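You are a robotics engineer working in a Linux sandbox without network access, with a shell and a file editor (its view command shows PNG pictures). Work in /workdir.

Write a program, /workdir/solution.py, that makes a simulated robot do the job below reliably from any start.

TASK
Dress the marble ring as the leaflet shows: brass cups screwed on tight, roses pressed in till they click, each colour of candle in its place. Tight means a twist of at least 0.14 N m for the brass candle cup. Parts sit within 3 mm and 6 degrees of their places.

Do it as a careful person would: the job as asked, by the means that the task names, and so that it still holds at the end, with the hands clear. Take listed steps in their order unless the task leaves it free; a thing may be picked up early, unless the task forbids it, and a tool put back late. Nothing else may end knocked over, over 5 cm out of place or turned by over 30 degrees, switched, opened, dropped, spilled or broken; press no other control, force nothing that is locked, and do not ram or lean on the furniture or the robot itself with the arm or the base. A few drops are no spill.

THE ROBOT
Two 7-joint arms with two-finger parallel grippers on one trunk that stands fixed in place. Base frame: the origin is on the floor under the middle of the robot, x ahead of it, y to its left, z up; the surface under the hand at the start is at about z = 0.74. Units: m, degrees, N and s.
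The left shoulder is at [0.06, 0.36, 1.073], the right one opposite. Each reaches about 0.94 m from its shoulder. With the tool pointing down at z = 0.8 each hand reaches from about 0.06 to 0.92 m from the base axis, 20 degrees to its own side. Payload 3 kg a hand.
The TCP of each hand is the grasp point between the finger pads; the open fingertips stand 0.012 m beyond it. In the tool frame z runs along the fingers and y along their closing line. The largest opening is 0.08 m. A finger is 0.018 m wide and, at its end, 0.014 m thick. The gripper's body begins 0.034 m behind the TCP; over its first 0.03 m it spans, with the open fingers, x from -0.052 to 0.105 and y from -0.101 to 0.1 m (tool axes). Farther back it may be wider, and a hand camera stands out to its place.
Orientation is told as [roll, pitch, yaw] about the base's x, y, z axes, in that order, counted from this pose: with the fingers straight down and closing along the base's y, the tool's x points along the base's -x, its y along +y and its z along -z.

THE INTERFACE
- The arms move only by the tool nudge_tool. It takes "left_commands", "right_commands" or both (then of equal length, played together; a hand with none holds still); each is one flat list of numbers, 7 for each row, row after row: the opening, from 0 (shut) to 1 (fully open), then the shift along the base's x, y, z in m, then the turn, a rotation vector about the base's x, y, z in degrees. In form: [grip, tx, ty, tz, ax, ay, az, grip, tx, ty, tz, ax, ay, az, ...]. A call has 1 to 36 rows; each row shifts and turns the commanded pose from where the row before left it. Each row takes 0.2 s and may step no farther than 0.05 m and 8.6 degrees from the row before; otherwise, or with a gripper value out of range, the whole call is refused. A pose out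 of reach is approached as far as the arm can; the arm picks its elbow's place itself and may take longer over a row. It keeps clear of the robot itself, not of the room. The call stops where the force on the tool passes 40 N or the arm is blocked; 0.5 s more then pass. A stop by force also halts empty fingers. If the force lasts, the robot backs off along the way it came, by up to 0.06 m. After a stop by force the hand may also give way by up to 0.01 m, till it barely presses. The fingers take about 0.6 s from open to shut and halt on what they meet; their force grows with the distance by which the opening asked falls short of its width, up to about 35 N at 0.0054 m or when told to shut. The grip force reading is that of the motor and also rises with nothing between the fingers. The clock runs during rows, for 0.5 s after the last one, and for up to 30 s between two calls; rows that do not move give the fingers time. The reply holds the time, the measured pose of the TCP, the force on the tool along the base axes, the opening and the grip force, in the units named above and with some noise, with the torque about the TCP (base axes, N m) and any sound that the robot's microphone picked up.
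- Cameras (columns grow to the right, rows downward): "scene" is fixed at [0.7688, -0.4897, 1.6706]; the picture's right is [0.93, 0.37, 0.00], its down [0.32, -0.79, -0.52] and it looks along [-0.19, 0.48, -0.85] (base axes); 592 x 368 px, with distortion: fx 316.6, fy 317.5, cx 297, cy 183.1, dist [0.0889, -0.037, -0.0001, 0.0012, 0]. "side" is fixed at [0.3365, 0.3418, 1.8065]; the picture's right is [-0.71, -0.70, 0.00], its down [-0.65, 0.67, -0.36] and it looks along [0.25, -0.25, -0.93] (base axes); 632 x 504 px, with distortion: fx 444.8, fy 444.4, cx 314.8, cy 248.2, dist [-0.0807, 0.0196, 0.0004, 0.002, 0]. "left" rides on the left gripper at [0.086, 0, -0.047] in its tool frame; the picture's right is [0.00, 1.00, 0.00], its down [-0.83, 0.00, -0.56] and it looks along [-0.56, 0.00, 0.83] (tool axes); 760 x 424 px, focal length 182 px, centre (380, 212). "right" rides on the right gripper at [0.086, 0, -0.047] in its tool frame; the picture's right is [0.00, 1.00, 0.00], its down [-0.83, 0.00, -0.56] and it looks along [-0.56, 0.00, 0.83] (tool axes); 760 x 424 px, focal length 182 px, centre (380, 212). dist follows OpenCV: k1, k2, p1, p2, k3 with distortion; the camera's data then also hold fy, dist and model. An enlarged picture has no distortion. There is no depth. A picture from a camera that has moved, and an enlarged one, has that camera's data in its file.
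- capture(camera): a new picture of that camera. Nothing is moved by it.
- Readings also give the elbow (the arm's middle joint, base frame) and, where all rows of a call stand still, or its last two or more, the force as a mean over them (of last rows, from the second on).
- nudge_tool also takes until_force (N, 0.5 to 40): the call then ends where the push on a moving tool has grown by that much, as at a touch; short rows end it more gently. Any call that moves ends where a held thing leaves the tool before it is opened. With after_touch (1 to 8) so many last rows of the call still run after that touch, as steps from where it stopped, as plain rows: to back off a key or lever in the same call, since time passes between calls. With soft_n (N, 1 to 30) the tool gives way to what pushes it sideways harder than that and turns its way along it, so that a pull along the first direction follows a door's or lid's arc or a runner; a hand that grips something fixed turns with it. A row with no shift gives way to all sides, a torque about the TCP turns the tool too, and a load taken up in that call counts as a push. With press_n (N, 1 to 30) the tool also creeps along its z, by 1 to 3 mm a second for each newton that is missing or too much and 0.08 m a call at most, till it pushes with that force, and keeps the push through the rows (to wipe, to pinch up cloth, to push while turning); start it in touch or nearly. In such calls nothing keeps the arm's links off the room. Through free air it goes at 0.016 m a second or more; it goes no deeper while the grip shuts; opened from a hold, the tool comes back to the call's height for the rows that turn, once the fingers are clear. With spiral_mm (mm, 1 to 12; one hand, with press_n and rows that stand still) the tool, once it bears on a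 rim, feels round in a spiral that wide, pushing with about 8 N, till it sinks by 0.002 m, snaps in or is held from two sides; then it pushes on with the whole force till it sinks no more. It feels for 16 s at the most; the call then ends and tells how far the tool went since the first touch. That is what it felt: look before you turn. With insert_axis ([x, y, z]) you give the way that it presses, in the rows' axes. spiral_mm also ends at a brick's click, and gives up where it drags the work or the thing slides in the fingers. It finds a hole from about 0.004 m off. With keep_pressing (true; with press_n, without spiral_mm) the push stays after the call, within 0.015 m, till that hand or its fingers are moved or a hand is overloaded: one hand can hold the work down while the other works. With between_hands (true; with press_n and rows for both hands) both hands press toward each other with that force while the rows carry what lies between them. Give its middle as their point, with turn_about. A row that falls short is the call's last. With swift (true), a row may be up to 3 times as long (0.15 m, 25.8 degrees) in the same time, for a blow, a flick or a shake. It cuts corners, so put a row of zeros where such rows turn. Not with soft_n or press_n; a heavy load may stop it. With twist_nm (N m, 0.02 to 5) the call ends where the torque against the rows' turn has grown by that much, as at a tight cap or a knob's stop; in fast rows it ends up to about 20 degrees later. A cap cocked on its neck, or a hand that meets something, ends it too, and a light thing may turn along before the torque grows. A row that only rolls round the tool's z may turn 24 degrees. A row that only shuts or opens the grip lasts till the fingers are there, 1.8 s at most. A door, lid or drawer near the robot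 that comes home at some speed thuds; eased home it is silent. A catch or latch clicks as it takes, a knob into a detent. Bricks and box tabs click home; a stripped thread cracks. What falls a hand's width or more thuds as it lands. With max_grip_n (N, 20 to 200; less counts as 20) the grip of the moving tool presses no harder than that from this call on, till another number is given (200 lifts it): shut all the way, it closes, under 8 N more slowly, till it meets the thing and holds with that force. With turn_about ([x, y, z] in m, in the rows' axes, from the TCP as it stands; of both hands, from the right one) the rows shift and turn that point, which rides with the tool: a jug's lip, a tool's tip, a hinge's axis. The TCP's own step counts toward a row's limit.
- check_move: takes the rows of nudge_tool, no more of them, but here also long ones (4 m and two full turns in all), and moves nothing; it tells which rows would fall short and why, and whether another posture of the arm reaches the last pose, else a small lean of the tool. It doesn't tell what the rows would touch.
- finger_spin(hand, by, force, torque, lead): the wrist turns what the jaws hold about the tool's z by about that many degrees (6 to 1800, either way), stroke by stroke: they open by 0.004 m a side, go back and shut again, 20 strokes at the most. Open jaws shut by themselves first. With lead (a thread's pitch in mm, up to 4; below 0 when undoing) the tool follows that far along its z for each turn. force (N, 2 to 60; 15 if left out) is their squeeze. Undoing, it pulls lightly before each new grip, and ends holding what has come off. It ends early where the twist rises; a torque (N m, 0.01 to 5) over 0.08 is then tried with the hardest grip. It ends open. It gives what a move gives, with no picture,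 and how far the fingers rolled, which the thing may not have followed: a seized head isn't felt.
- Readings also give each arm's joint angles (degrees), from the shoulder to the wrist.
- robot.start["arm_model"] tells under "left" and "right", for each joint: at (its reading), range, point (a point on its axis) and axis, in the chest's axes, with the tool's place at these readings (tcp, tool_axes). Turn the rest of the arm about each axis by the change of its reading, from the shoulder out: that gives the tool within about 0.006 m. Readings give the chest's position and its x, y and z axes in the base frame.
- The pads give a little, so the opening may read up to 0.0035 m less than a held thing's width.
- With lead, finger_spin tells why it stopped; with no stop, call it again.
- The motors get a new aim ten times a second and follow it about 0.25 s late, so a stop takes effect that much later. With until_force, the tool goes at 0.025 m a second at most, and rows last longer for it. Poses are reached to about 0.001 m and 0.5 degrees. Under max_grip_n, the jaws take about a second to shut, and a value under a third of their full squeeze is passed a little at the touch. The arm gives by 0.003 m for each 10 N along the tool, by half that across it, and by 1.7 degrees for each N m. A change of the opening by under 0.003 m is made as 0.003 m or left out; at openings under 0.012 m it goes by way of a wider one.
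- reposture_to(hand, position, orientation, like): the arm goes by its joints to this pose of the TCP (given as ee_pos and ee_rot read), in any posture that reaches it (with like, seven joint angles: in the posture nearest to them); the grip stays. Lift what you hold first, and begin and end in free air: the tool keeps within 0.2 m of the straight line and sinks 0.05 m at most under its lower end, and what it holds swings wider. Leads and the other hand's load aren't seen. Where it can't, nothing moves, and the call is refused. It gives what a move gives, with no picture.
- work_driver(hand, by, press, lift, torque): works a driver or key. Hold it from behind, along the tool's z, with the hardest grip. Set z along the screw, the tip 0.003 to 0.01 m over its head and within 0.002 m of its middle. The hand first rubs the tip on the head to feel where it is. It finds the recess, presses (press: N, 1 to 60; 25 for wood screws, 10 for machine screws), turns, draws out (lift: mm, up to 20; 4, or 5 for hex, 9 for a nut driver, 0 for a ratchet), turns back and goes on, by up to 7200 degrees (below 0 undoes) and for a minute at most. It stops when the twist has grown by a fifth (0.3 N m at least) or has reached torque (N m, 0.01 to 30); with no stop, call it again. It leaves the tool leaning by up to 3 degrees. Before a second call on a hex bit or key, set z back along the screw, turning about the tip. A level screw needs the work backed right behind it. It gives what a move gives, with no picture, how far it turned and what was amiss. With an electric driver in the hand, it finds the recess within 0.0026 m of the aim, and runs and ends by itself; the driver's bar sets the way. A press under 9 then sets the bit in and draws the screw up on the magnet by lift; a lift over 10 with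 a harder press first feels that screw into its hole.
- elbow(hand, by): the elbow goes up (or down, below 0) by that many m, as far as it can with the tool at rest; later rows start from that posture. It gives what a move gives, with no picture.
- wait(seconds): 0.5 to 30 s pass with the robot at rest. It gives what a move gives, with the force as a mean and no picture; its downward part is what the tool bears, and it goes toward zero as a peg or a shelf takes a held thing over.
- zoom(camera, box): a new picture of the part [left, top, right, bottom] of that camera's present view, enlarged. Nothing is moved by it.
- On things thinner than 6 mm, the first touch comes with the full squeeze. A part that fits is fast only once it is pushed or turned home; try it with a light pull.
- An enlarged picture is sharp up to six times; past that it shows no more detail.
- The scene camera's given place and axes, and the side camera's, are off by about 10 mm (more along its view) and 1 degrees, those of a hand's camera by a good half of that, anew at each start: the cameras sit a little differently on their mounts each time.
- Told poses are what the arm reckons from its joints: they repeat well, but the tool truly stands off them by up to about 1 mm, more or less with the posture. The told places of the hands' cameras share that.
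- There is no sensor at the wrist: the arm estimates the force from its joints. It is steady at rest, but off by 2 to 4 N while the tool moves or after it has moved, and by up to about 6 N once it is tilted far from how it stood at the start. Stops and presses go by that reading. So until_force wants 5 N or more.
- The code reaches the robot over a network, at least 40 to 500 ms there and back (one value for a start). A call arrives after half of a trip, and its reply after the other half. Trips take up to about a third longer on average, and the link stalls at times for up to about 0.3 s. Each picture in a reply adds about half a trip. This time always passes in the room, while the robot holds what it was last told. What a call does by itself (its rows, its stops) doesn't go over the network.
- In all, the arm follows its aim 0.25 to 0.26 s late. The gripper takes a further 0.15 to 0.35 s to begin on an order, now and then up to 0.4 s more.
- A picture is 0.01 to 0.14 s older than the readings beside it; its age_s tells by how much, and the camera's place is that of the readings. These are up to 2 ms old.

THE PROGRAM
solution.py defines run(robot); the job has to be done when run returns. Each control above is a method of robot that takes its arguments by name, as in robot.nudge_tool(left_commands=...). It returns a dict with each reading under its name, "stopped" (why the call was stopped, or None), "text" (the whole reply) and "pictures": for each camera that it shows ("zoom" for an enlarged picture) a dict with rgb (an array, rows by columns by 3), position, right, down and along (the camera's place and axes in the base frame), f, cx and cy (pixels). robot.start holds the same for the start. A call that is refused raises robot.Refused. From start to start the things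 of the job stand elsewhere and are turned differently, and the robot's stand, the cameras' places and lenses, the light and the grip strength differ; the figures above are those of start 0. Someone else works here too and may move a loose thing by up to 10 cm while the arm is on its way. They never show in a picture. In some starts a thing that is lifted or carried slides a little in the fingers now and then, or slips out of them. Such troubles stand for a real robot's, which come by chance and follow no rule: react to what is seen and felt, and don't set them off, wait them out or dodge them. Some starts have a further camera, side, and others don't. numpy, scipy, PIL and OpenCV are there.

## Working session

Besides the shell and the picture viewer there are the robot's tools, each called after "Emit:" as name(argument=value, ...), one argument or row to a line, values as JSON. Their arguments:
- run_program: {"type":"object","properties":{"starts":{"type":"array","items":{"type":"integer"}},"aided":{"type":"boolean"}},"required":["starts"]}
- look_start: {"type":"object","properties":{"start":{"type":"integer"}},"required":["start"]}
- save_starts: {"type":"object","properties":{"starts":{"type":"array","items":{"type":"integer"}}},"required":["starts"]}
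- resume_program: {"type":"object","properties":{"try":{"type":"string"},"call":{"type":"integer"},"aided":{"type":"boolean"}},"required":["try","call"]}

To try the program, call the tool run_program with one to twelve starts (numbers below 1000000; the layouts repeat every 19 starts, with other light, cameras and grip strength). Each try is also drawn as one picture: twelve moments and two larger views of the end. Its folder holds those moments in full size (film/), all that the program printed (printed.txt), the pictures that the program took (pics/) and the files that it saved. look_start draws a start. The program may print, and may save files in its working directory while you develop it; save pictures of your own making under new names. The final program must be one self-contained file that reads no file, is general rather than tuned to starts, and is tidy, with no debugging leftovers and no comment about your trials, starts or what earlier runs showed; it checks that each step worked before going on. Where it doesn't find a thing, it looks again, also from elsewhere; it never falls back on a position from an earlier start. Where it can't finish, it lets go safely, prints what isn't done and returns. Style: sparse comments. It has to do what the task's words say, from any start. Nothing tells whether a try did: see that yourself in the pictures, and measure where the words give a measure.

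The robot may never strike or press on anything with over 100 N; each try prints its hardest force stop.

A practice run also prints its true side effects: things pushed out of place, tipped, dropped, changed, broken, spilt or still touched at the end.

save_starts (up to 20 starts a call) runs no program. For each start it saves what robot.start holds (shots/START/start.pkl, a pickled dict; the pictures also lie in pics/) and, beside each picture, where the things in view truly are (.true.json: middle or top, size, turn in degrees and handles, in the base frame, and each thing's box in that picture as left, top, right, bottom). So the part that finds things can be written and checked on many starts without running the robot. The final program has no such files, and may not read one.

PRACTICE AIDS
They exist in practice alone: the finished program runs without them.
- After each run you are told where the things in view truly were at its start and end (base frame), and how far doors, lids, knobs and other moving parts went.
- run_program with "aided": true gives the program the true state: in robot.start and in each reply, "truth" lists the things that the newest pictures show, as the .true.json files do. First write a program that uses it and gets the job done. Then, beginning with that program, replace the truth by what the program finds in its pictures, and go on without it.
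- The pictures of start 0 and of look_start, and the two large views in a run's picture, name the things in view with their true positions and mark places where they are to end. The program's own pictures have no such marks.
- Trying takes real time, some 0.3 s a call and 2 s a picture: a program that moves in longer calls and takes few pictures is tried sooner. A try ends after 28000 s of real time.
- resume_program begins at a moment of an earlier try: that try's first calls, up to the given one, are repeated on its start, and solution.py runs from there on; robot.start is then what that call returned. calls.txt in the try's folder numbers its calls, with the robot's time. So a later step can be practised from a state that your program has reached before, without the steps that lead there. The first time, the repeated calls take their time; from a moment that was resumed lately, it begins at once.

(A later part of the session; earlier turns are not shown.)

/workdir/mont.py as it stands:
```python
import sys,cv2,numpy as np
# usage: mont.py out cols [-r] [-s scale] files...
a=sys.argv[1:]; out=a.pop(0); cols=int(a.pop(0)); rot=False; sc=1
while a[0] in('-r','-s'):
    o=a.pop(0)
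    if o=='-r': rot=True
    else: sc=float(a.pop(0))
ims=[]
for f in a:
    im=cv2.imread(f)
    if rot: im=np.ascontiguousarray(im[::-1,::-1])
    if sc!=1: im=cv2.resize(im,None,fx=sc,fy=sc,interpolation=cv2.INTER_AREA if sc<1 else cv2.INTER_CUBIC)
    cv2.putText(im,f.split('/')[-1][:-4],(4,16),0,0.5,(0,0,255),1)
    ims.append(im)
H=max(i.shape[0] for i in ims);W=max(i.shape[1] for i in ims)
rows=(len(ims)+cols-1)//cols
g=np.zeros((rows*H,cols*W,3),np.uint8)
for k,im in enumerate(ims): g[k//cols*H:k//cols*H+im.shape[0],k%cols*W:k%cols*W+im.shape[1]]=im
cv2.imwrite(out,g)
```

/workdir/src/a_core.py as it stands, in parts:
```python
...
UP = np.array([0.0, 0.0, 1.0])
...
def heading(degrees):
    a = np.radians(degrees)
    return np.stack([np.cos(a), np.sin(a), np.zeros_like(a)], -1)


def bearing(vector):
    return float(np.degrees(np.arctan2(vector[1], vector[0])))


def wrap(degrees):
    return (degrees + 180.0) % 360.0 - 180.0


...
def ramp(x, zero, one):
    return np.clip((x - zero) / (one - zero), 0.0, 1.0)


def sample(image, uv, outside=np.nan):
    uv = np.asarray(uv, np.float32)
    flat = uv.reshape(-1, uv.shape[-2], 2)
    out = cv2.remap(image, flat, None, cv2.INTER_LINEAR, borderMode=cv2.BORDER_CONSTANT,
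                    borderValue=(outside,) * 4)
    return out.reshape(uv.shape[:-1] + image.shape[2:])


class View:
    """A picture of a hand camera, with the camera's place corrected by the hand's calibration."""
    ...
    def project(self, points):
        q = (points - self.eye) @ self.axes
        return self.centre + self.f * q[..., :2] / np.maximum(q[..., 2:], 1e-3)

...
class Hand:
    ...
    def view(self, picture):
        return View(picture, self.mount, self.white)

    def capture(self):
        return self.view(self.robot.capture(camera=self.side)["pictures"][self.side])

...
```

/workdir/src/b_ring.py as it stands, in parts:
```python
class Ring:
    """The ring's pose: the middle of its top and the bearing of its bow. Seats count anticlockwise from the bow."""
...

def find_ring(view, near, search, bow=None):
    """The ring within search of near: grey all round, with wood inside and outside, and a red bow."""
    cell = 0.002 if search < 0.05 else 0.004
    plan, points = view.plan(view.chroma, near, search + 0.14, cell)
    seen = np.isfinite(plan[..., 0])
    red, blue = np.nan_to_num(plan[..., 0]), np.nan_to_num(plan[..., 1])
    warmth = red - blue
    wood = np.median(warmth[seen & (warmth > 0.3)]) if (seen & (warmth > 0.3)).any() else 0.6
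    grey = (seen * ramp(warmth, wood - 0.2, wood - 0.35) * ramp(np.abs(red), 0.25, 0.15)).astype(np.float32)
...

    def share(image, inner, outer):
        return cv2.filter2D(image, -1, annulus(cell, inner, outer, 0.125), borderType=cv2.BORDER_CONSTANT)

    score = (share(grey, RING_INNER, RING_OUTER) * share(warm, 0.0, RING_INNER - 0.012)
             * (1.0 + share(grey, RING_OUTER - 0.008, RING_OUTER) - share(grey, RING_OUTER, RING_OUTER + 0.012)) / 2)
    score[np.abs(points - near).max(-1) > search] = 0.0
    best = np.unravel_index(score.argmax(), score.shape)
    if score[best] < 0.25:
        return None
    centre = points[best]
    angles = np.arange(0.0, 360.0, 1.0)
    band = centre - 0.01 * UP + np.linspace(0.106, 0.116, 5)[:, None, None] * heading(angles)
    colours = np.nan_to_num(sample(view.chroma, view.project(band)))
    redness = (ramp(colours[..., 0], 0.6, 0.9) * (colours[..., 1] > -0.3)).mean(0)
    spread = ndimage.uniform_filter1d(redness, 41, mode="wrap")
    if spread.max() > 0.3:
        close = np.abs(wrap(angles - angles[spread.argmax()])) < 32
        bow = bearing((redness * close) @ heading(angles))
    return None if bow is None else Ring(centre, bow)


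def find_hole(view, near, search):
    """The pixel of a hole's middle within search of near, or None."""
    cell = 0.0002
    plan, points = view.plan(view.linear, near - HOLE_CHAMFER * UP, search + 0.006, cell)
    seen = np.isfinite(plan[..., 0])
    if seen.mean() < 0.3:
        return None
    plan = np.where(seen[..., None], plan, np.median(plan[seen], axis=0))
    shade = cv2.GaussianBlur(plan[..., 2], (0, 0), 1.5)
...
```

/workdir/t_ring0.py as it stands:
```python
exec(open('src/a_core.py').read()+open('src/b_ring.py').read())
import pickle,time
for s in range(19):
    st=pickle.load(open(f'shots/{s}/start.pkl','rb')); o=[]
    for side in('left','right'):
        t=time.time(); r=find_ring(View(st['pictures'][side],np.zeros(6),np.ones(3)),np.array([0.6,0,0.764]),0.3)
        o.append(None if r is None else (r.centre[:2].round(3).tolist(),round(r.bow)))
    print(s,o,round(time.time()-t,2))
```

```bash
cd /workdir; cat tab.txt | head -120; cat cal1.py
```

```text
== 0 [0.5307, 0.2351, 1.0411] [0.5226, -0.2234, 1.023] {'scene': ((368, 592), 317, [0.77, -0.49, 1.67]), 'right': ((424, 760), 182, [0.44, -0.22, 1.07]), 'left': ((424, 760), 182, [0.45, 0.23, 1.09]), 'side': ((504, 632), 445, [0.34, 0.34, 1.81])} {'things', 'time_s'}
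    brass candle cup [0.649, -0.386, 0.755] [0.03, 0.03, 0.03] -143.0 0 [0.74, 0.77] {}
    brass candle cup [0.654, 0.186, 0.755] [0.03, 0.03, 0.03] 174.0 0 [0.74, 0.77] {}
    brass candle cup [0.657, 0.341, 0.755] [0.03, 0.03, 0.03] -123.0 0 [0.74, 0.77] {}
    brass candle cup [0.818, -0.275, 0.755] [0.03, 0.03, 0.03] 80.0 0 [0.74, 0.77] {}
    candle block [0.692, -0.2, 0.757] [0.22, 0.055, 0.034] -72.0 0 [0.74, 0.774] {}
    green dinner candle [0.717, -0.28, 0.806] [0.021, 0.021, 0.113] -72.0 0 [0.75, 0.863] {}
    marble ring [0.684, 0.04, 0.756] [0.207, 0.22, 0.032] -90.0 0 [0.74, 0.772] {}
    pink wax rose [0.502, 0.197, 0.757] [0.031, 0.03, 0.034] 166.0 0 [0.74, 0.774] {}
    pink wax rose [0.615, 0.26, 0.757] [0.031, 0.03, 0.034] -11.0 0 [0.74, 0.774] {}
    pink wax rose [0.659, 0.434, 0.757] [0.031, 0.03, 0.034] 80.0 0 [0.74, 0.774] {}
    pink wax rose [0.721, 0.507, 0.757] [0.031, 0.03, 0.034] 48.0 0 [0.74, 0.774] {}
    purple dinner candle [0.683, -0.173, 0.816] [0.021, 0.021, 0.133] -72.0 0 [0.75, 0.883] {}
    red dinner candle [0.488, -0.057, 0.776] [0.021, 0.021, 0.073] -133.0 0 [0.74, 0.813] {}
    rose rack [0.73, 0.3, 0.75] [0.22, 0.045, 0.02] -90.0 0 [0.74, 0.76] {}
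    yellow dinner candle [0.666, -0.12, 0.796] [0.021, 0.021, 0.093] -72.0 0 [0.75, 0.843] {}
    yellow wax cake wedge [0.625, -0.465, 0.763] [0.048, 0.066, 0.047] 110.0 0 [0.74, 0.787] {}
== 1 [0.5837, 0.298, 0.9947] [0.5782, -0.2284, 1.022] {'scene': ((368, 592), 484, [0.03, -0.61, 1.43]), 'right': ((424, 760), 182, [0.49, -0.23, 1.07]), 'left': ((424, 760), 182, [0.5, 0.3, 1.04]), 'side': ((504, 632), 554, [0.6, 0.06, 1.88])} {'things', 'time_s'}
    brass candle cup [0.395, 0.076, 0.755] [0.03, 0.03, 0.03] 84.0 0 [0.74, 0.77] {}
    brass candle cup [0.424, 0.016, 0.755] [0.03, 0.03, 0.03] 57.0 0 [0.74, 0.77] {}
    brass candle cup [0.433, 0.263, 0.755] [0.03, 0.03, 0.03] -47.0 0 [0.74, 0.77] {}
    brass candle cup [0.759, -0.308, 0.755] [0.03, 0.03, 0.03] -169.0 0 [0.74, 0.77] {}
    candle block [0.53, -0.247, 0.757] [0.22, 0.055, 0.034] -94.0 0 [0.74, 0.774] {}
    cream centre candle [0.625, -0.46, 0.785] [0.042, 0.042, 0.09] -90.0 0 [0.74, 0.83] {}
    green dinner candle [0.525, -0.331, 0.806] [0.021, 0.021, 0.113] -94.0 0 [0.75, 0.863] {}
    marble ring [0.584, 0.04, 0.756] [0.207, 0.22, 0.032] -90.0 0 [0.74, 0.772] {}
    pink wax rose [0.425, 0.188, 0.757] [0.031, 0.03, 0.034] 107.0 0 [0.74, 0.774] {}
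    pink wax rose [0.526, 0.37, 0.757] [0.031, 0.03, 0.034] 156.0 0 [0.74, 0.774] {}
    pink wax rose [0.655, 0.462, 0.757] [0.031, 0.03, 0.034] 3.0 0 [0.74, 0.774] {}
    pink wax rose [0.736, 0.311, 0.757] [0.031, 0.03, 0.034] 87.0 0 [0.74, 0.774] {}
    purple dinner candle [0.532, -0.219, 0.816] [0.021, 0.021, 0.133] -94.0 0 [0.75, 0.883] {}
    red dinner candle [0.657, -0.206, 0.776] [0.021, 0.021, 0.073] 136.0 0 [0.74, 0.813] {}
    rose rack [0.63, 0.3, 0.75] [0.22, 0.045, 0.02] -90.0 0 [0.74, 0.76] {}
    yellow dinner candle [0.535, -0.163, 0.796] [0.021, 0.021, 0.093] -94.0 0 [0.75, 0.843] {}
== 2 [0.5654, 0.2099, 0.9861] [0.5471, -0.2474, 1.0278] {'scene': ((368, 592), 388, [0.92, 0.62, 1.44]), 'right': ((424, 760), 182, [0.46, -0.25, 1.08]), 'left': ((424, 760), 182, [0.48, 0.21, 1.03]), 'side': ((504, 632), 630, [0.3, 0.37, 2.09])} {'things', 'time_s'}
    brass candle cup [0.464, -0.134, 0.755] [0.03, 0.03, 0.03] -108.0 0 [0.74, 0.77] {}
    brass candle cup [0.641, -0.397, 0.755] [0.03, 0.03, 0.03] 79.0 0 [0.74, 0.77] {}
    brass candle cup [0.804, 0.199, 0.755] [0.03, 0.03, 0.03] -25.0 0 [0.74, 0.77] {}
    brass candle cup [0.846, 0.269, 0.755] [0.03, 0.03, 0.03] 118.0 0 [0.74, 0.77] {}
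    candle block [0.653, -0.206, 0.757] [0.22, 0.055, 0.034] -73.0 0 [0.74, 0.774] {}
    green dinner candle [0.677, -0.286, 0.806] [0.021, 0.021, 0.113] -73.0 0 [0.75, 0.863] {}
    marble ring [0.684, 0.04, 0.756] [0.207, 0.22, 0.032] -90.0 0 [0.74, 0.772] {}
    pink wax rose [0.542, 0.279, 0.757] [0.031, 0.03, 0.034] 121.0 0 [0.74, 0.774] {}
    pink wax rose [0.59, 0.391, 0.757] [0.031, 0.03, 0.034] -172.0 0 [0.74, 0.774] {}
    pink wax rose [0.621, 0.187, 0.757] [0.031, 0.03, 0.034] 56.0 0 [0.74, 0.774] {}
    pink wax rose [0.67, 0.291, 0.757] [0.031, 0.03, 0.034] 165.0 0 [0.74, 0.774] {}
    purple dinner candle [0.645, -0.179, 0.816] [0.021, 0.021, 0.133] -73.0 0 [0.75, 0.883] {}
    red dinner candle [0.543, 0.004, 0.776] [0.021, 0.021, 0.073] 92.0 0 [0.74, 0.813] {}
    rose rack [0.73, 0.3, 0.75] [0.22, 0.045, 0.02] -90.0 0 [0.74, 0.76] {}
    yellow dinner candle [0.628, -0.125, 0.796] [0.021, 0.021, 0.093] -73.0 0 [0.75, 0.843] {}
    yellow wax cake wedge [0.625, -0.465, 0.763] [0.048, 0.066, 0.047] 110.0 0 [0.74, 0.787] {}
== 3 [0.5522, 0.1623, 1.0519] [0.5138, -0.3637, 1.0623] {'scene': ((368, 592), 347, [0.83, -0.46, 1.66]), 'right': ((424, 760), 182, [0.43, -0.36, 1.11]), 'left': ((424, 760), 182, [0.47, 0.16, 1.1]), 'side': ((504, 632), 548, [0.34, 0.15, 1.81])} {'things', 'time_s'}
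    brass candle cup [0.43, 0.23, 0.755] [0.03, 0.03, 0.03] 50.0 0 [0.74, 0.77] {}
    brass candle cup [0.516, -0.252, 0.755] [0.03, 0.03, 0.03] 70.0 0 [0.74, 0.77] {}
    brass candle cup [0.675, 0.451, 0.755] [0.03, 0.03, 0.03] -155.0 0 [0.74, 0.77] {}
    brass candle cup [0.747, -0.356, 0.755] [0.03, 0.03, 0.03] -140.0 0 [0.74, 0.77] {}
    candle block [0.609, -0.254, 0.757] [0.22, 0.055, 0.034] -85.0 0 [0.74, 0.774] {}
    cream centre candle [0.625, -0.51, 0.785] [0.042, 0.042, 0.09] -90.0 0 [0.74, 0.83] {}
    green dinner candle [0.617, -0.338, 0.806] [0.021, 0.021, 0.113] -85.0 0 [0.75, 0.863] {}
    pink wax rose [0.486, 0.275, 0.757] [0.031, 0.03, 0.034] 13.0 0 [0.74, 0.774] {}
    pink wax rose [0.499, 0.222, 0.757] [0.031, 0.03, 0.034] -94.0 0 [0.74, 0.774] {}
    pink wax rose [0.733, 0.143, 0.757] [0.031, 0.03, 0.034] -26.0 0 [0.74, 0.774] {}
    pink wax rose [0.814, 0.317, 0.757] [0.031, 0.03, 0.034] -21.0 0 [0.74, 0.774] {}
    purple dinner candle [0.607, -0.226, 0.816] [0.021, 0.021, 0.133] -85.0 0 [0.75, 0.883] {}
    red dinner candle [0.708, -0.231, 0.776] [0.021, 0.021, 0.073] -47.0 0 [0.74, 0.813] {}
    rose rack [0.63, 0.25, 0.75] [0.22, 0.045, 0.02] -90.0 0 [0.74, 0.76] {}
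    yellow dinner candle [0.601, -0.17, 0.796] [0.021, 0.021, 0.093] -85.0 0 [0.75, 0.843] {}
    yellow wax cake wedge [0.525, -0.515, 0.763] [0.048, 0.066, 0.047] 110.0 0 [0.74, 0.787] {}
== 4 [0.5443, 0.1087, 0.9993] [0.4575, -0.4155, 1.0013] {'scene': ((368, 592), 386, [0.79, -0.6, 1.58]), 'right': ((424, 760), 182, [0.37, -0.42, 1.05]), 'left': ((424, 760), 182, [0.46, 0.11, 1.05]), 'side': ((504, 632), 508, [0.32, -0.18, 1.82])} {'things', 'time_s'}
    brass candle cup [0.465, -0.283, 0.755] [0.03, 0.03, 0.03] 132.0 0 [0.74, 0.77] {}
    brass candle cup [0.514, 0.138, 0.755] [0.03, 0.03, 0.03] -129.0 0 [0.74, 0.77] {}
    brass candle cup [0.701, 0.172, 0.755] [0.03, 0.03, 0.03] -149.0 0 [0.74, 0.77] {}
    brass candle cup [0.791, -0.325, 0.755] [0.03, 0.03, 0.03] -107.0 0 [0.74, 0.77] {}
    cream centre candle [0.625, -0.51, 0.785] [0.042, 0.042, 0.09] -90.0 0 [0.74, 0.83] {}
    green dinner candle [0.641, -0.339, 0.806] [0.021, 0.021, 0.113] -103.0 0 [0.75, 0.863] {}
    marble ring [0.584, -0.01, 0.756] [0.207, 0.22, 0.032] -90.0 0 [0.74, 0.772] {}
    pink wax rose [0.38, 0.023, 0.757] [0.031, 0.03, 0.034] 85.0 0 [0.74, 0.774] {}
    pink wax rose [0.448, 0.15, 0.757] [0.031, 0.03, 0.034] 117.0 0 [0.74, 0.774] {}
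    pink wax rose [0.562, 0.214, 0.757] [0.031, 0.03, 0.034] -122.0 0 [0.74, 0.774] {}
    pink wax rose [0.74, 0.315, 0.757] [0.031, 0.03, 0.034] 130.0 0 [0.74, 0.774] {}
    purple dinner candle [0.666, -0.23, 0.816] [0.021, 0.021, 0.133] -103.0 0 [0.75, 0.883] {}
    red dinner candle [0.502, -0.199, 0.776] [0.021, 0.021, 0.073] -143.0 0 [0.74, 0.813] {}
    rose rack [0.63, 0.25, 0.75] [0.22, 0.045, 0.02] -90.0 0 [0.74, 0.76] {}
    yellow dinner candle [0.678, -0.175, 0.796] [0.021, 0.021, 0.093] -103.0 0 [0.75, 0.843] {}
    yellow wax cake wedge [0.525, -0.515, 0.763] [0.048, 0.066, 0.047] 110.0 0 [0.74, 0.787] {}
== 5 [0.629, 0.2174, 1.0618] [0.507, -0.1856, 1.0735] {'scene': ((368, 592), 351, [0.73, -0.4, 1.65]), 'right': ((424, 760), 182, [0.42, -0.19, 1.12]), 'left': ((424, 760), 182, [0.54, 0.22, 1.11]), 'side': ((504, 632), 584, [0.28, 0.95, 1.18])} {'things', 'time_s'}
    brass candle cup [0.417, 0.287, 0.755] [0.03, 0.03, 0.03] -172.0 0 [0.74, 0.77] {}
    brass candle cup [0.681, -0.052, 0.755] [0.03, 0.03, 0.03] -110.0 0 [0.74, 0.77] {}
    brass candle cup [0.72, -0.175, 0.755] [0.03, 0.03, 0.03] -139.0 0 [0.74, 0.77] {}
    brass candle cup [0.727, 0.236, 0.755] [0.03, 0.03, 0.03] -121.0 0 [0.74, 0.77] {}
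    candle block [0.643, -0.201, 0.757] [0.22, 0.055, 0.034] -96.0 0 [0.74, 0.774] {}
    green dinner candle [0.635, -0.285, 0.806] [0.021, 0.021, 0.113] -96.0 0 [0.75, 0.863] {}
    leaflet [0.872, 0.077, 0.873] [0.42, 0.193, 0.265] -92.0 0 [0.74, 1.005] {}
    marble ring [0.584, 0.09, 0.756] [0.207, 0.22, 0.032] -90.0 0 [0.74, 0.772] {}
    pink wax rose [0.41, 0.178, 0.757] [0.031, 0.03, 0.034] 143.0 0 [0.74, 0.774] {}
    pink wax rose [0.506, 0.324, 0.757] [0.031, 0.03, 0.034] -75.0 0 [0.74, 0.774] {}
    pink wax rose [0.589, 0.502, 0.757] [0.031, 0.03, 0.034] 88.0 0 [0.74, 0.774] {}
    pink wax rose [0.765, 0.475, 0.757] [0.031, 0.03, 0.034] 121.0 0 [0.74, 0.774] {}
    purple dinner candle [0.646, -0.173, 0.816] [0.021, 0.021, 0.133] -96.0 0 [0.75, 0.883] {}
    red dinner candle [0.549, -0.277, 0.776] [0.021, 0.021, 0.073] 86.0 0 [0.74, 0.813] {}
    rose rack [0.63, 0.35, 0.75] [0.22, 0.045, 0.02] -90.0 0 [0.74, 0.76] {}
    yellow dinner candle [0.651, -0.117, 0.796] [0.021, 0.021, 0.093] -96.0 0 [0.75, 0.843] {}
== 6 [0.6122, 0.1498, 1.0522] [0.5456, -0.4367, 0.9957] {'scene': ((368, 592), 402, [0.37, 0.6, 1.52]), 'right': ((424, 760), 182, [0.46, -0.44, 1.04]), 'left': ((424, 760), 182, [0.53, 0.15, 1.1]), 'side': ((504, 632), 495, [0.21, -0.12, 1.76])} {'things', 'time_s'}
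    brass candle cup [0.42, 0.097, 0.755] [0.03, 0.03, 0.03] 93.0 0 [0.74, 0.77] {}
    brass candle cup [0.437, -0.399, 0.755] [0.03, 0.03, 0.03] 22.0 0 [0.74, 0.77] {}
    brass candle cup [0.51, -0.323, 0.755] [0.03, 0.03, 0.03] 121.0 0 [0.74, 0.77] {}
    brass candle cup [0.759, 0.132, 0.755] [0.03, 0.03, 0.03] 36.0 0 [0.74, 0.77] {}
    candle block [0.632, -0.34, 0.757] [0.22, 0.055, 0.034] -98.0 0 [0.74, 0.774] {}
    cream centre candle [0.625, -0.56, 0.785] [0.042, 0.042, 0.09] -90.0 0 [0.74, 0.83] {}
    green dinner candle [0.62, -0.423, 0.806] [0.021, 0.021, 0.113] -98.0 0 [0.75, 0.863] {}
    pink wax rose [0.513, 0.126, 0.757] [0.031, 0.03, 0.034] 104.0 0 [0.74, 0.774] {}
    pink wax rose [0.52, 0.326, 0.757] [0.031, 0.03, 0.034] -5.0 0 [0.74, 0.774] {}
    pink wax rose [0.706, 0.17, 0.757] [0.031, 0.03, 0.034] 96.0 0 [0.74, 0.774] {}
    pink wax rose [0.787, 0.251, 0.757] [0.031, 0.03, 0.034] 126.0 0 [0.74, 0.774] {}
    purple dinner candle [0.636, -0.312, 0.816] [0.021, 0.021, 0.133] -98.0 0 [0.75, 0.883] {}
    red dinner candle [0.47, -0.21, 0.776] [0.021, 0.021, 0.073] 98.0 0 [0.74, 0.813] {}
    rose rack [0.63, 0.2, 0.75] [0.22, 0.045, 0.02] -90.0 0 [0.74, 0.76] {}
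    yellow dinner candle [0.644, -0.257, 0.796] [0.021, 0.021, 0.093] -98.0 0 [0.75, 0.843] {}
    yellow wax cake wedge [0.525, -0.565, 0.763] [0.048, 0.066, 0.047] 110.0 0 [0.74, 0.787] {}
== 7 [0.5586, 0.1378, 1.0732] [0.4455, -0.345, 1.0518] {'scene': ((368, 592), 336, [0.87, 0.65, 1.51]), 'right': ((424, 760), 182, [0.36, -0.34, 1.1]), 'left': ((424, 760), 182, [0.47, 0.14, 1.12]), 'side': ((504, 632), 630, [-0.01, 0.63, 1.48])} {'things', 'time_s'}
import pickle,sys,numpy as np,cv2
from scipy.spatial.transform import Rotation as Rot
from scipy.optimize import least_squares
from scipy import ndimage as ndi
def axes(v): return np.array([v['right'],v['down'],v['along']]).T
def cam(v,x):
    A=axes(v); return v['position']+A@x[:3], A@Rot.from_rotvec(x[3:6]).as_matrix()
def proj(v,x,P,fs=1):
    c,A=cam(v,x); q=(P-c)@A
    return np.stack([v['cx']-.5+fs*v['f']*q[...,0]/q[...,2],v['cy']-.5+fs*v['f']*q[...,1]/q[...,2]],-1)
def rect(v,x,c,half,res):
    g=np.arange(-half,half+res/2,res); X,Y=np.meshgrid(g,g)
    P=np.stack([X+c[0],Y+c[1],0*X+c[2]],-1); u=proj(v,x,P).astype(np.float32)
    return cv2.remap(v['rgb'],u[...,0],u[...,1],cv2.INTER_CUBIC,borderMode=cv2.BORDER_REPLICATE),g
def hole(v,x,c,half):
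    im,g=rect(v,x,c,half+0.005,0.0002); b=im.astype(np.float32); a=cv2.GaussianBlur(b[...,2],(0,0),1.5)
    a/=np.median(a)
    gy,gx=np.gradient(a); n=np.hypot(gx,gy)+0.02; gx/=n; gy/=n
    k=np.arange(-22,23)*0.2; X,Y=np.meshgrid(k,k); r=np.hypot(X,Y)+1e-9
    K=np.exp(-((r-3.0)/0.3)**2); K/=K.sum()
    s=cv2.filter2D(gx,-1,K*X/r)+cv2.filter2D(gy,-1,K*Y/r); m=25; s[:m]=s[-m:]=s[:,:m]=s[:,-m:]=0
    sat=(b[...,0]-b[...,2])/(b.sum(2)+1)
    s[cv2.GaussianBlur(sat,(0,0),8)>0.16]=0
    i,j=np.unravel_index(s.argmax(),s.shape)
    th=np.arange(36)*np.pi/18; D=np.c_[np.cos(th),np.sin(th)]; rr=np.arange(9,21,0.25)
    c2=np.array([j,i],float)
    for it in range(2):
        pts=c2+D[:,None]*rr[None,:,None]
        pr=ndi.map_coordinates(a,[pts[...,1],pts[...,0]],order=3); d=np.gradient(pr,axis=1)
        e=rr[d.argmax(1)]
        f=least_squares(lambda z:D@z[:2]+z[2]-e,[0,0,15],loss='cauchy',f_scale=0.5); c2+=f.x[:2]
    RR.append(f.x[2]*0.2)
    P=np.array([c[0]+g[0]+c2[0]*0.0002,c[1]+g[0]+c2[1]*0.0002,c[2]])
    return proj(v,x,P),s[i,j],cv2.getRectSubPix(im,(51,51),tuple(c2))
RR=[]
def holes(y): 
    a=y[3]+np.radians([0,90,180,270]); return y[:3]+y[4]*np.c_[np.cos(a),np.sin(a),0*a]
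for run in sys.argv[1:]:
    ring,log=pickle.load(open(run+'/cal.pkl','rb'))
    pat=[]
    for side in('left','right'):
        vs=[v for v in log if v['side']==side][:8]
        T=np.array([v['R'].T@(v['position']-v['p']) for v in vs]); print(side,'mount',T.mean(0).round(5),T.std(0).round(5))
        x=np.zeros(6); y=np.r_[ring,0,0.0776]
        for it,half in enumerate((0.02,0.004)):
            obs=[]
            for v in vs:
                for k,h in enumerate(holes(y)):
                    u,s,p=hole(v,x,h,half)
                    if it: pat.append(p)
                    if s>0.15: obs.append((v,k,u,s))
            def res(z,fs=1):
                H=holes(z[6:]); return np.concatenate([(proj(v,z[:6],H[k],fs)-u)*np.linalg.norm(H[k]-v['position'])/v['f']*1000 for v,k,u,s in obs])
            r=least_squares(res,np.r_[x,y],loss='soft_l1',f_scale=0.3,x_scale=0.001); x,y=r.x[:6],r.x[6:]
        print(len(obs),'rms mm',np.sqrt((r.fun**2).mean()).round(3),'t',(x[:3]*1000).round(2),'r',np.degrees(x[3:]).round(2),'ring',((y[:3]-ring)*1000).round(2),np.degrees(y[3]).round(2),y[4].round(5))
        J=r.jac; print('  sd',(np.sqrt(np.diag(np.linalg.inv(J.T@J)))*0.1*1000).round(2))
        print('  per view',[np.round(r.fun.reshape(-1,2)[[o[0] is v for o in obs]].mean(0),2).tolist() for v in vs])
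        r=least_squares(lambda z:res(z[:-1],z[-1]),np.r_[x,y,1],x_scale=0.001); print('  fs',r.x[-1],np.sqrt((r.fun**2).mean()).round(3),r.x[-2])
        print('  scores',np.percentile([o[3] for o in obs],[0,25,50,100]).round(2))
    cv2.imwrite('v/a.png',cv2.resize(np.vstack([np.hstack(pat[i*16:i*16+16]) for i in range(4)])[...,::-1],None,fx=1.5,fy=1.5))
print(np.percentile(RR,[5,25,50,75,95]))
```

View /workdir/start0/pics/000_side.png

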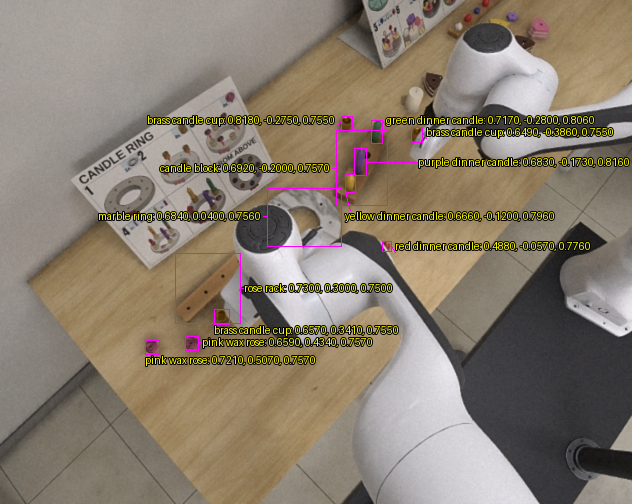

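```bash
cd /workdir; ls shots/4/pics; python mont.py v/a.png 2 -r shots/4/pics/*left.png shots/4/pics/*right.png shots/9/pics/*left.png shots/9/pics/*right.png shots/7/pics/*left.png shots/16/pics/*right.png
```

```text
000_left.json
000_left.png
000_left.true.json
000_right.json
000_right.png
000_right.true.json
000_scene.json
000_scene.png
000_scene.true.json
000_side.json
000_side.png
000_side.true.json
```

View /workdir/v/a.png

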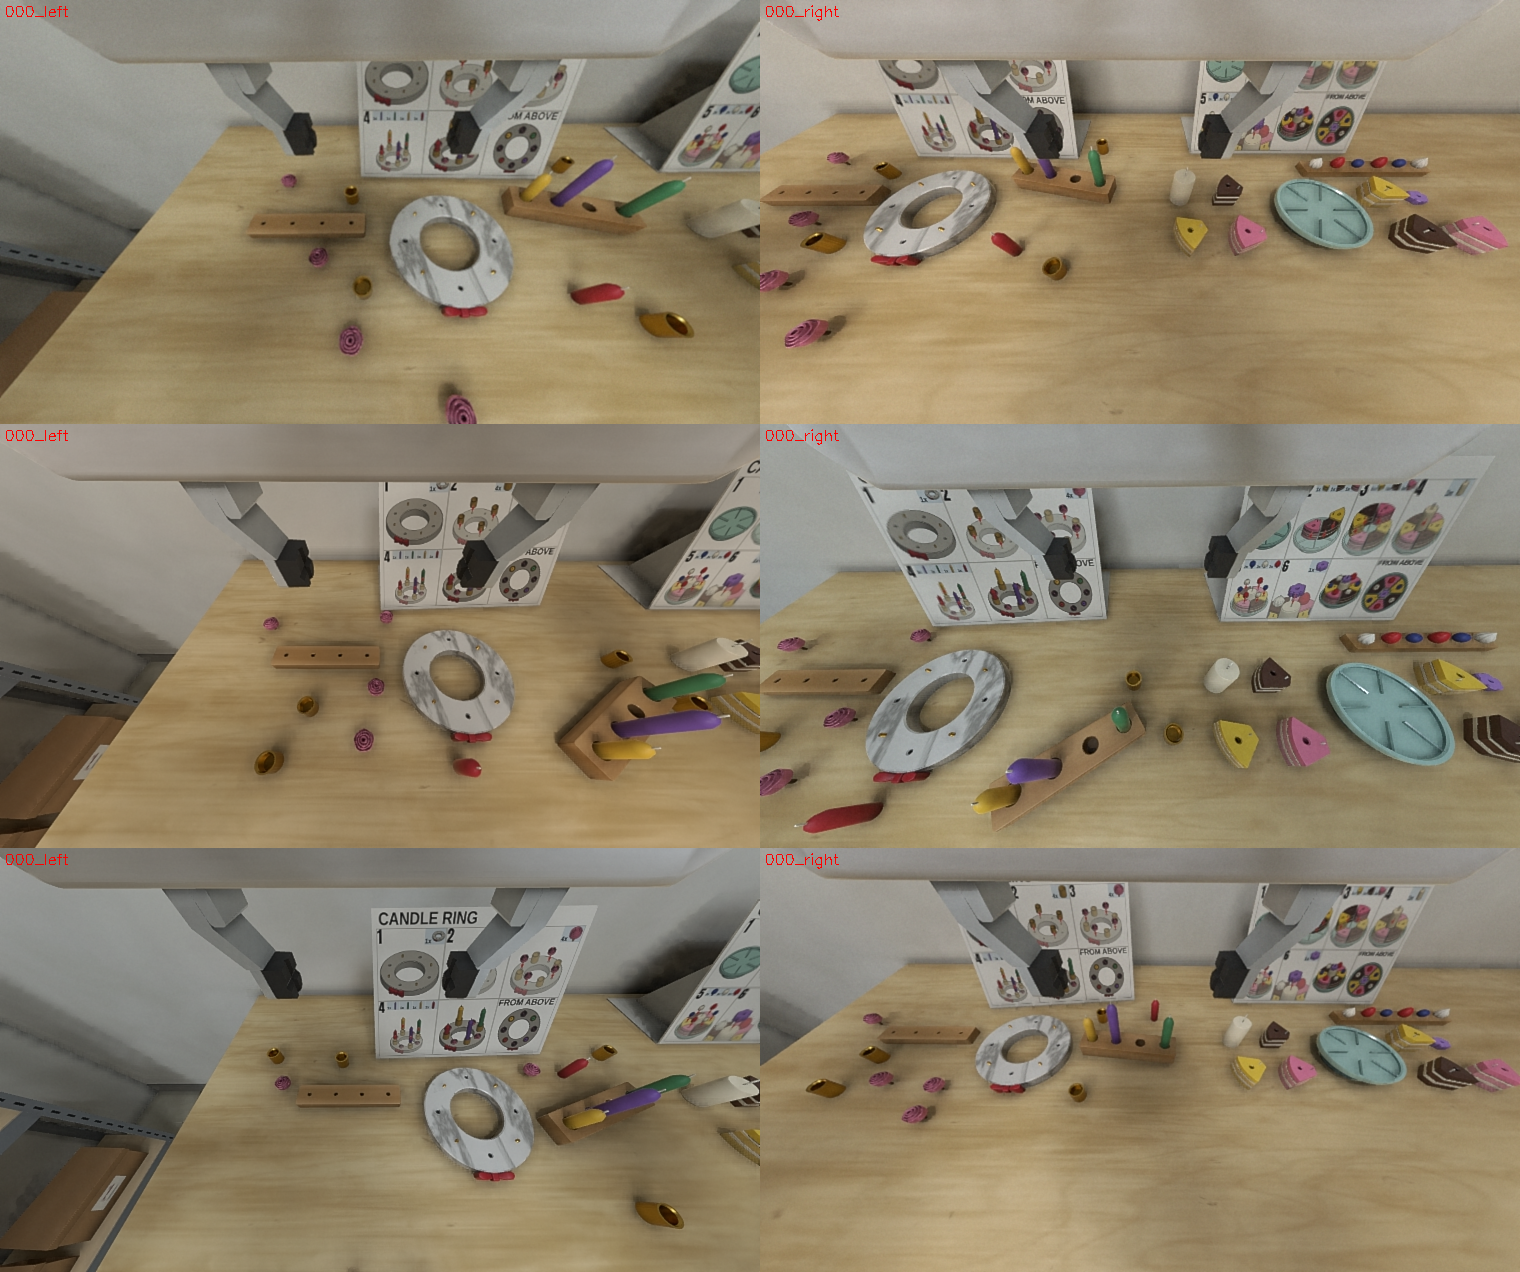

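```bash
cd /workdir; cat > t_ring1.py <<'E'
src=open('src/a_core.py').read()+open('src/b_ring.py').read()
src=src.replace("    if score[best] < 0.25:","    print('  wood %.2f score %.2f'%(wood,score[best]),points[best][:2].round(3),end=' ')\n    if score[best] < 0.25:").replace("    if spread.max() > 0.3:","    print('spread %.2f'%spread.max(),end=' ')\n    if spread.max() > 0.3:")
exec(src)
import pickle,time
for s in range(19):
    st=pickle.load(open(f'shots/{s}/start.pkl','rb')); o=[]
    print(s,end='')
    for side in('left','right'):
        r=find_ring(View(st['pictures'][side],np.zeros(6),np.ones(3)),np.array([0.6,0,0.764]),0.3)
    print()
E
python t_ring1.py; python - <<'E'
import pickle
st=pickle.load(open('/workdir/shots/4/start.pkl','rb')); print(st.keys()); print({k:v for k,v in st['pictures']['left'].items() if k!='rgb'})
E
```

```text
0  wood 0.48 score 0.86 [0.696 0.044] spread 0.62   wood 0.49 score 0.78 [0.684 0.032] spread 0.49 
1  wood 0.42 score 0.86 [0.588 0.04 ] spread 0.47   wood 0.47 score 0.81 [0.588 0.048] spread 0.64 
2  wood 0.45 score 0.73 [0.676 0.04 ] spread 0.32   wood 0.47 score 0.81 [0.684 0.044] spread 0.63 
3  wood 0.39 score 0.92 [ 0.584 -0.004] spread 0.43   wood 0.52 score 0.84 [ 0.592 -0.008] spread 0.66 
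4  wood 0.44 score 0.66 [ 0.588 -0.008] spread 0.09   wood 0.47 score 0.64 [ 0.576 -0.016] spread 0.24 
5  wood 0.50 score 0.88 [0.588 0.084] spread 0.45   wood 0.47 score 0.88 [0.58  0.088] spread 0.51 
6  wood 0.56 score 0.90 [ 0.592 -0.06 ] spread 0.51   wood 0.51 score 0.81 [ 0.592 -0.056] spread 0.65 
7  wood 0.41 score 0.83 [ 0.588 -0.052] spread 0.29   wood 0.45 score 0.78 [ 0.584 -0.068] spread 0.59 
8  wood 0.45 score 0.77 [0.592 0.044] spread 0.41   wood 0.44 score 0.73 [0.584 0.04 ] spread 0.32 
9  wood 0.50 score 0.71 [0.628 0.092] spread 0.26   wood 0.39 score 0.61 [0.636 0.068] spread 0.06 
10  wood 0.48 score 0.83 [ 0.592 -0.112] spread 0.69   wood 0.47 score 0.84 [ 0.58  -0.104] spread 0.47 
11  wood 0.53 score 0.63 [ 0.584 -0.052] spread 0.00   wood 0.53 score 0.80 [ 0.588 -0.06 ] spread 0.59 
12  wood 0.44 score 0.82 [ 0.628 -0.072] spread 0.43   wood 0.51 score 0.77 [ 0.624 -0.052] spread 0.45 
13  wood 0.49 score 0.66 [ 0.628 -0.056] spread 0.32   wood 0.44 score 0.69 [ 0.624 -0.06 ] spread 0.33 
14  wood 0.49 score 0.85 [ 0.644 -0.112] spread 0.42   wood 0.53 score 0.76 [ 0.636 -0.112] spread 0.44 
15  wood 0.44 score 0.75 [0.672 0.044] spread 0.34   wood 0.39 score 0.83 [0.692 0.036] spread 0.40 
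16  wood 0.43 score 0.82 [ 0.696 -0.012] spread 0.54   wood 0.43 score 0.73 [ 0.68  -0.012] spread 0.15 
17  wood 0.42 score 0.82 [0.68  0.044] spread 0.41   wood 0.43 score 0.75 [0.7   0.052] spread 0.66 
18  wood 0.52 score 0.68 [ 0.58  -0.052] spread 0.11   wood 0.46 score 0.85 [ 0.592 -0.064] spread 0.56 
dict_keys(['stopped', 'text', 'time_s', 'left_ee_pos', 'left_ee_rot', 'left_ft_force', 'left_torque', 'left_opening', 'left_grasp_force', 'left_joint angles', 'left_elbow', 'right_ee_pos', 'right_ee_rot', 'right_ft_force', 'right_torque', 'right_opening', 'right_grasp_force', 'right_joint angles', 'right_elbow', 'chest position', 'chest axes', 'pictures', 'arm_model'])
{'position': array([0.4587, 0.1084, 1.0462]), 'right': array([-3.e-04,  1.e+00,  2.e-04]), 'down': array([8.268e-01, 3.000e-04, 5.625e-01]), 'along': array([ 5.625e-01,  3.000e-04, -8.268e-01]), 'f': 182.5, 'cx': 380.0, 'cy': 212.0, 'age_s': 0.093}
```

```bash
cd /workdir; python - <<'E'
s=open('src/b_ring.py').read()
old=s[s.index("    centre = points[best]\n"):s.index("def find_hole")]
new='''    centre = points[best]
    angles = np.arange(0.0, 360.0, 1.0)
    band = centre - 0.01 * UP + np.arange(0.098, 0.128, 0.002)[:, None, None] * heading(angles)
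    colours = np.nan_to_num(sample(view.chroma, view.project(band)))
    redness = ramp(colours[..., 0], 0.5, 0.8) * (colours[..., 1] > -0.3)
    redness = ndimage.uniform_filter1d(redness, 3, axis=0).max(0)
    spread = ndimage.uniform_filter1d(redness, 35, mode="wrap")
    if spread.max() < 0.45:
        return None
    close = np.abs(wrap(angles - angles[spread.argmax()])) < 28
    return Ring(centre, bearing((redness * close) @ heading(angles)))


'''
s=s.replace(old,new).replace("def find_ring(view, near, search, bow=None):","def find_ring(view, near, search):")
open('src/b_ring.py','w').write(s)
E
python t_ring0.py; cat src/a_core.py src/b_ring.py src/exp6.py > solution.py; python -c "
import json;print(json.load(open('shots/0/pics/000_left.true.json'))['things'][0])"
```

```text
0 [([0.696, 0.044], -177), ([0.684, 0.032], 177)] 0.03
1 [([0.588, 0.04], -176), ([0.588, 0.048], 178)] 0.03
2 [([0.676, 0.04], -177), ([0.684, 0.044], 177)] 0.04
3 [([0.584, -0.004], -178), ([0.592, -0.008], 178)] 0.04
4 [([0.588, -0.008], -178), ([0.576, -0.016], 176)] 0.03
5 [([0.588, 0.084], -177), ([0.58, 0.088], 178)] 0.03
6 [([0.592, -0.06], -179), ([0.592, -0.056], 175)] 0.03
7 [([0.588, -0.052], -178), ([0.584, -0.068], 176)] 0.04
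8 [([0.592, 0.044], -177), ([0.584, 0.04], 178)] 0.04
9 [([0.628, 0.092], -178), ([0.636, 0.068], 177)] 0.03
10 [([0.592, -0.112], -177), ([0.58, -0.104], 177)] 0.03
11 [None, ([0.588, -0.06], 176)] 0.03
12 [([0.628, -0.072], -177), ([0.624, -0.052], 177)] 0.04
13 [([0.628, -0.056], -179), ([0.624, -0.06], 177)] 0.04
14 [([0.644, -0.112], -177), ([0.636, -0.112], 176)] 0.04
15 [([0.672, 0.044], -177), ([0.692, 0.036], 176)] 0.03
16 [([0.696, -0.012], -177), ([0.68, -0.012], 177)] 0.03
17 [([0.68, 0.044], -176), ([0.7, 0.052], 178)] 0.03
18 [([0.58, -0.052], -177), ([0.592, -0.064], 177)] 0.04
{'name': 'red dinner candle', 'centre': [0.488, -0.057, 0.776], 'size': [0.021, 0.021, 0.073], 'yaw': -133.0, 'tilt': 0, 'foot_top_z': [0.74, 0.813], 'box': [172, 117, 219, 136]}
```

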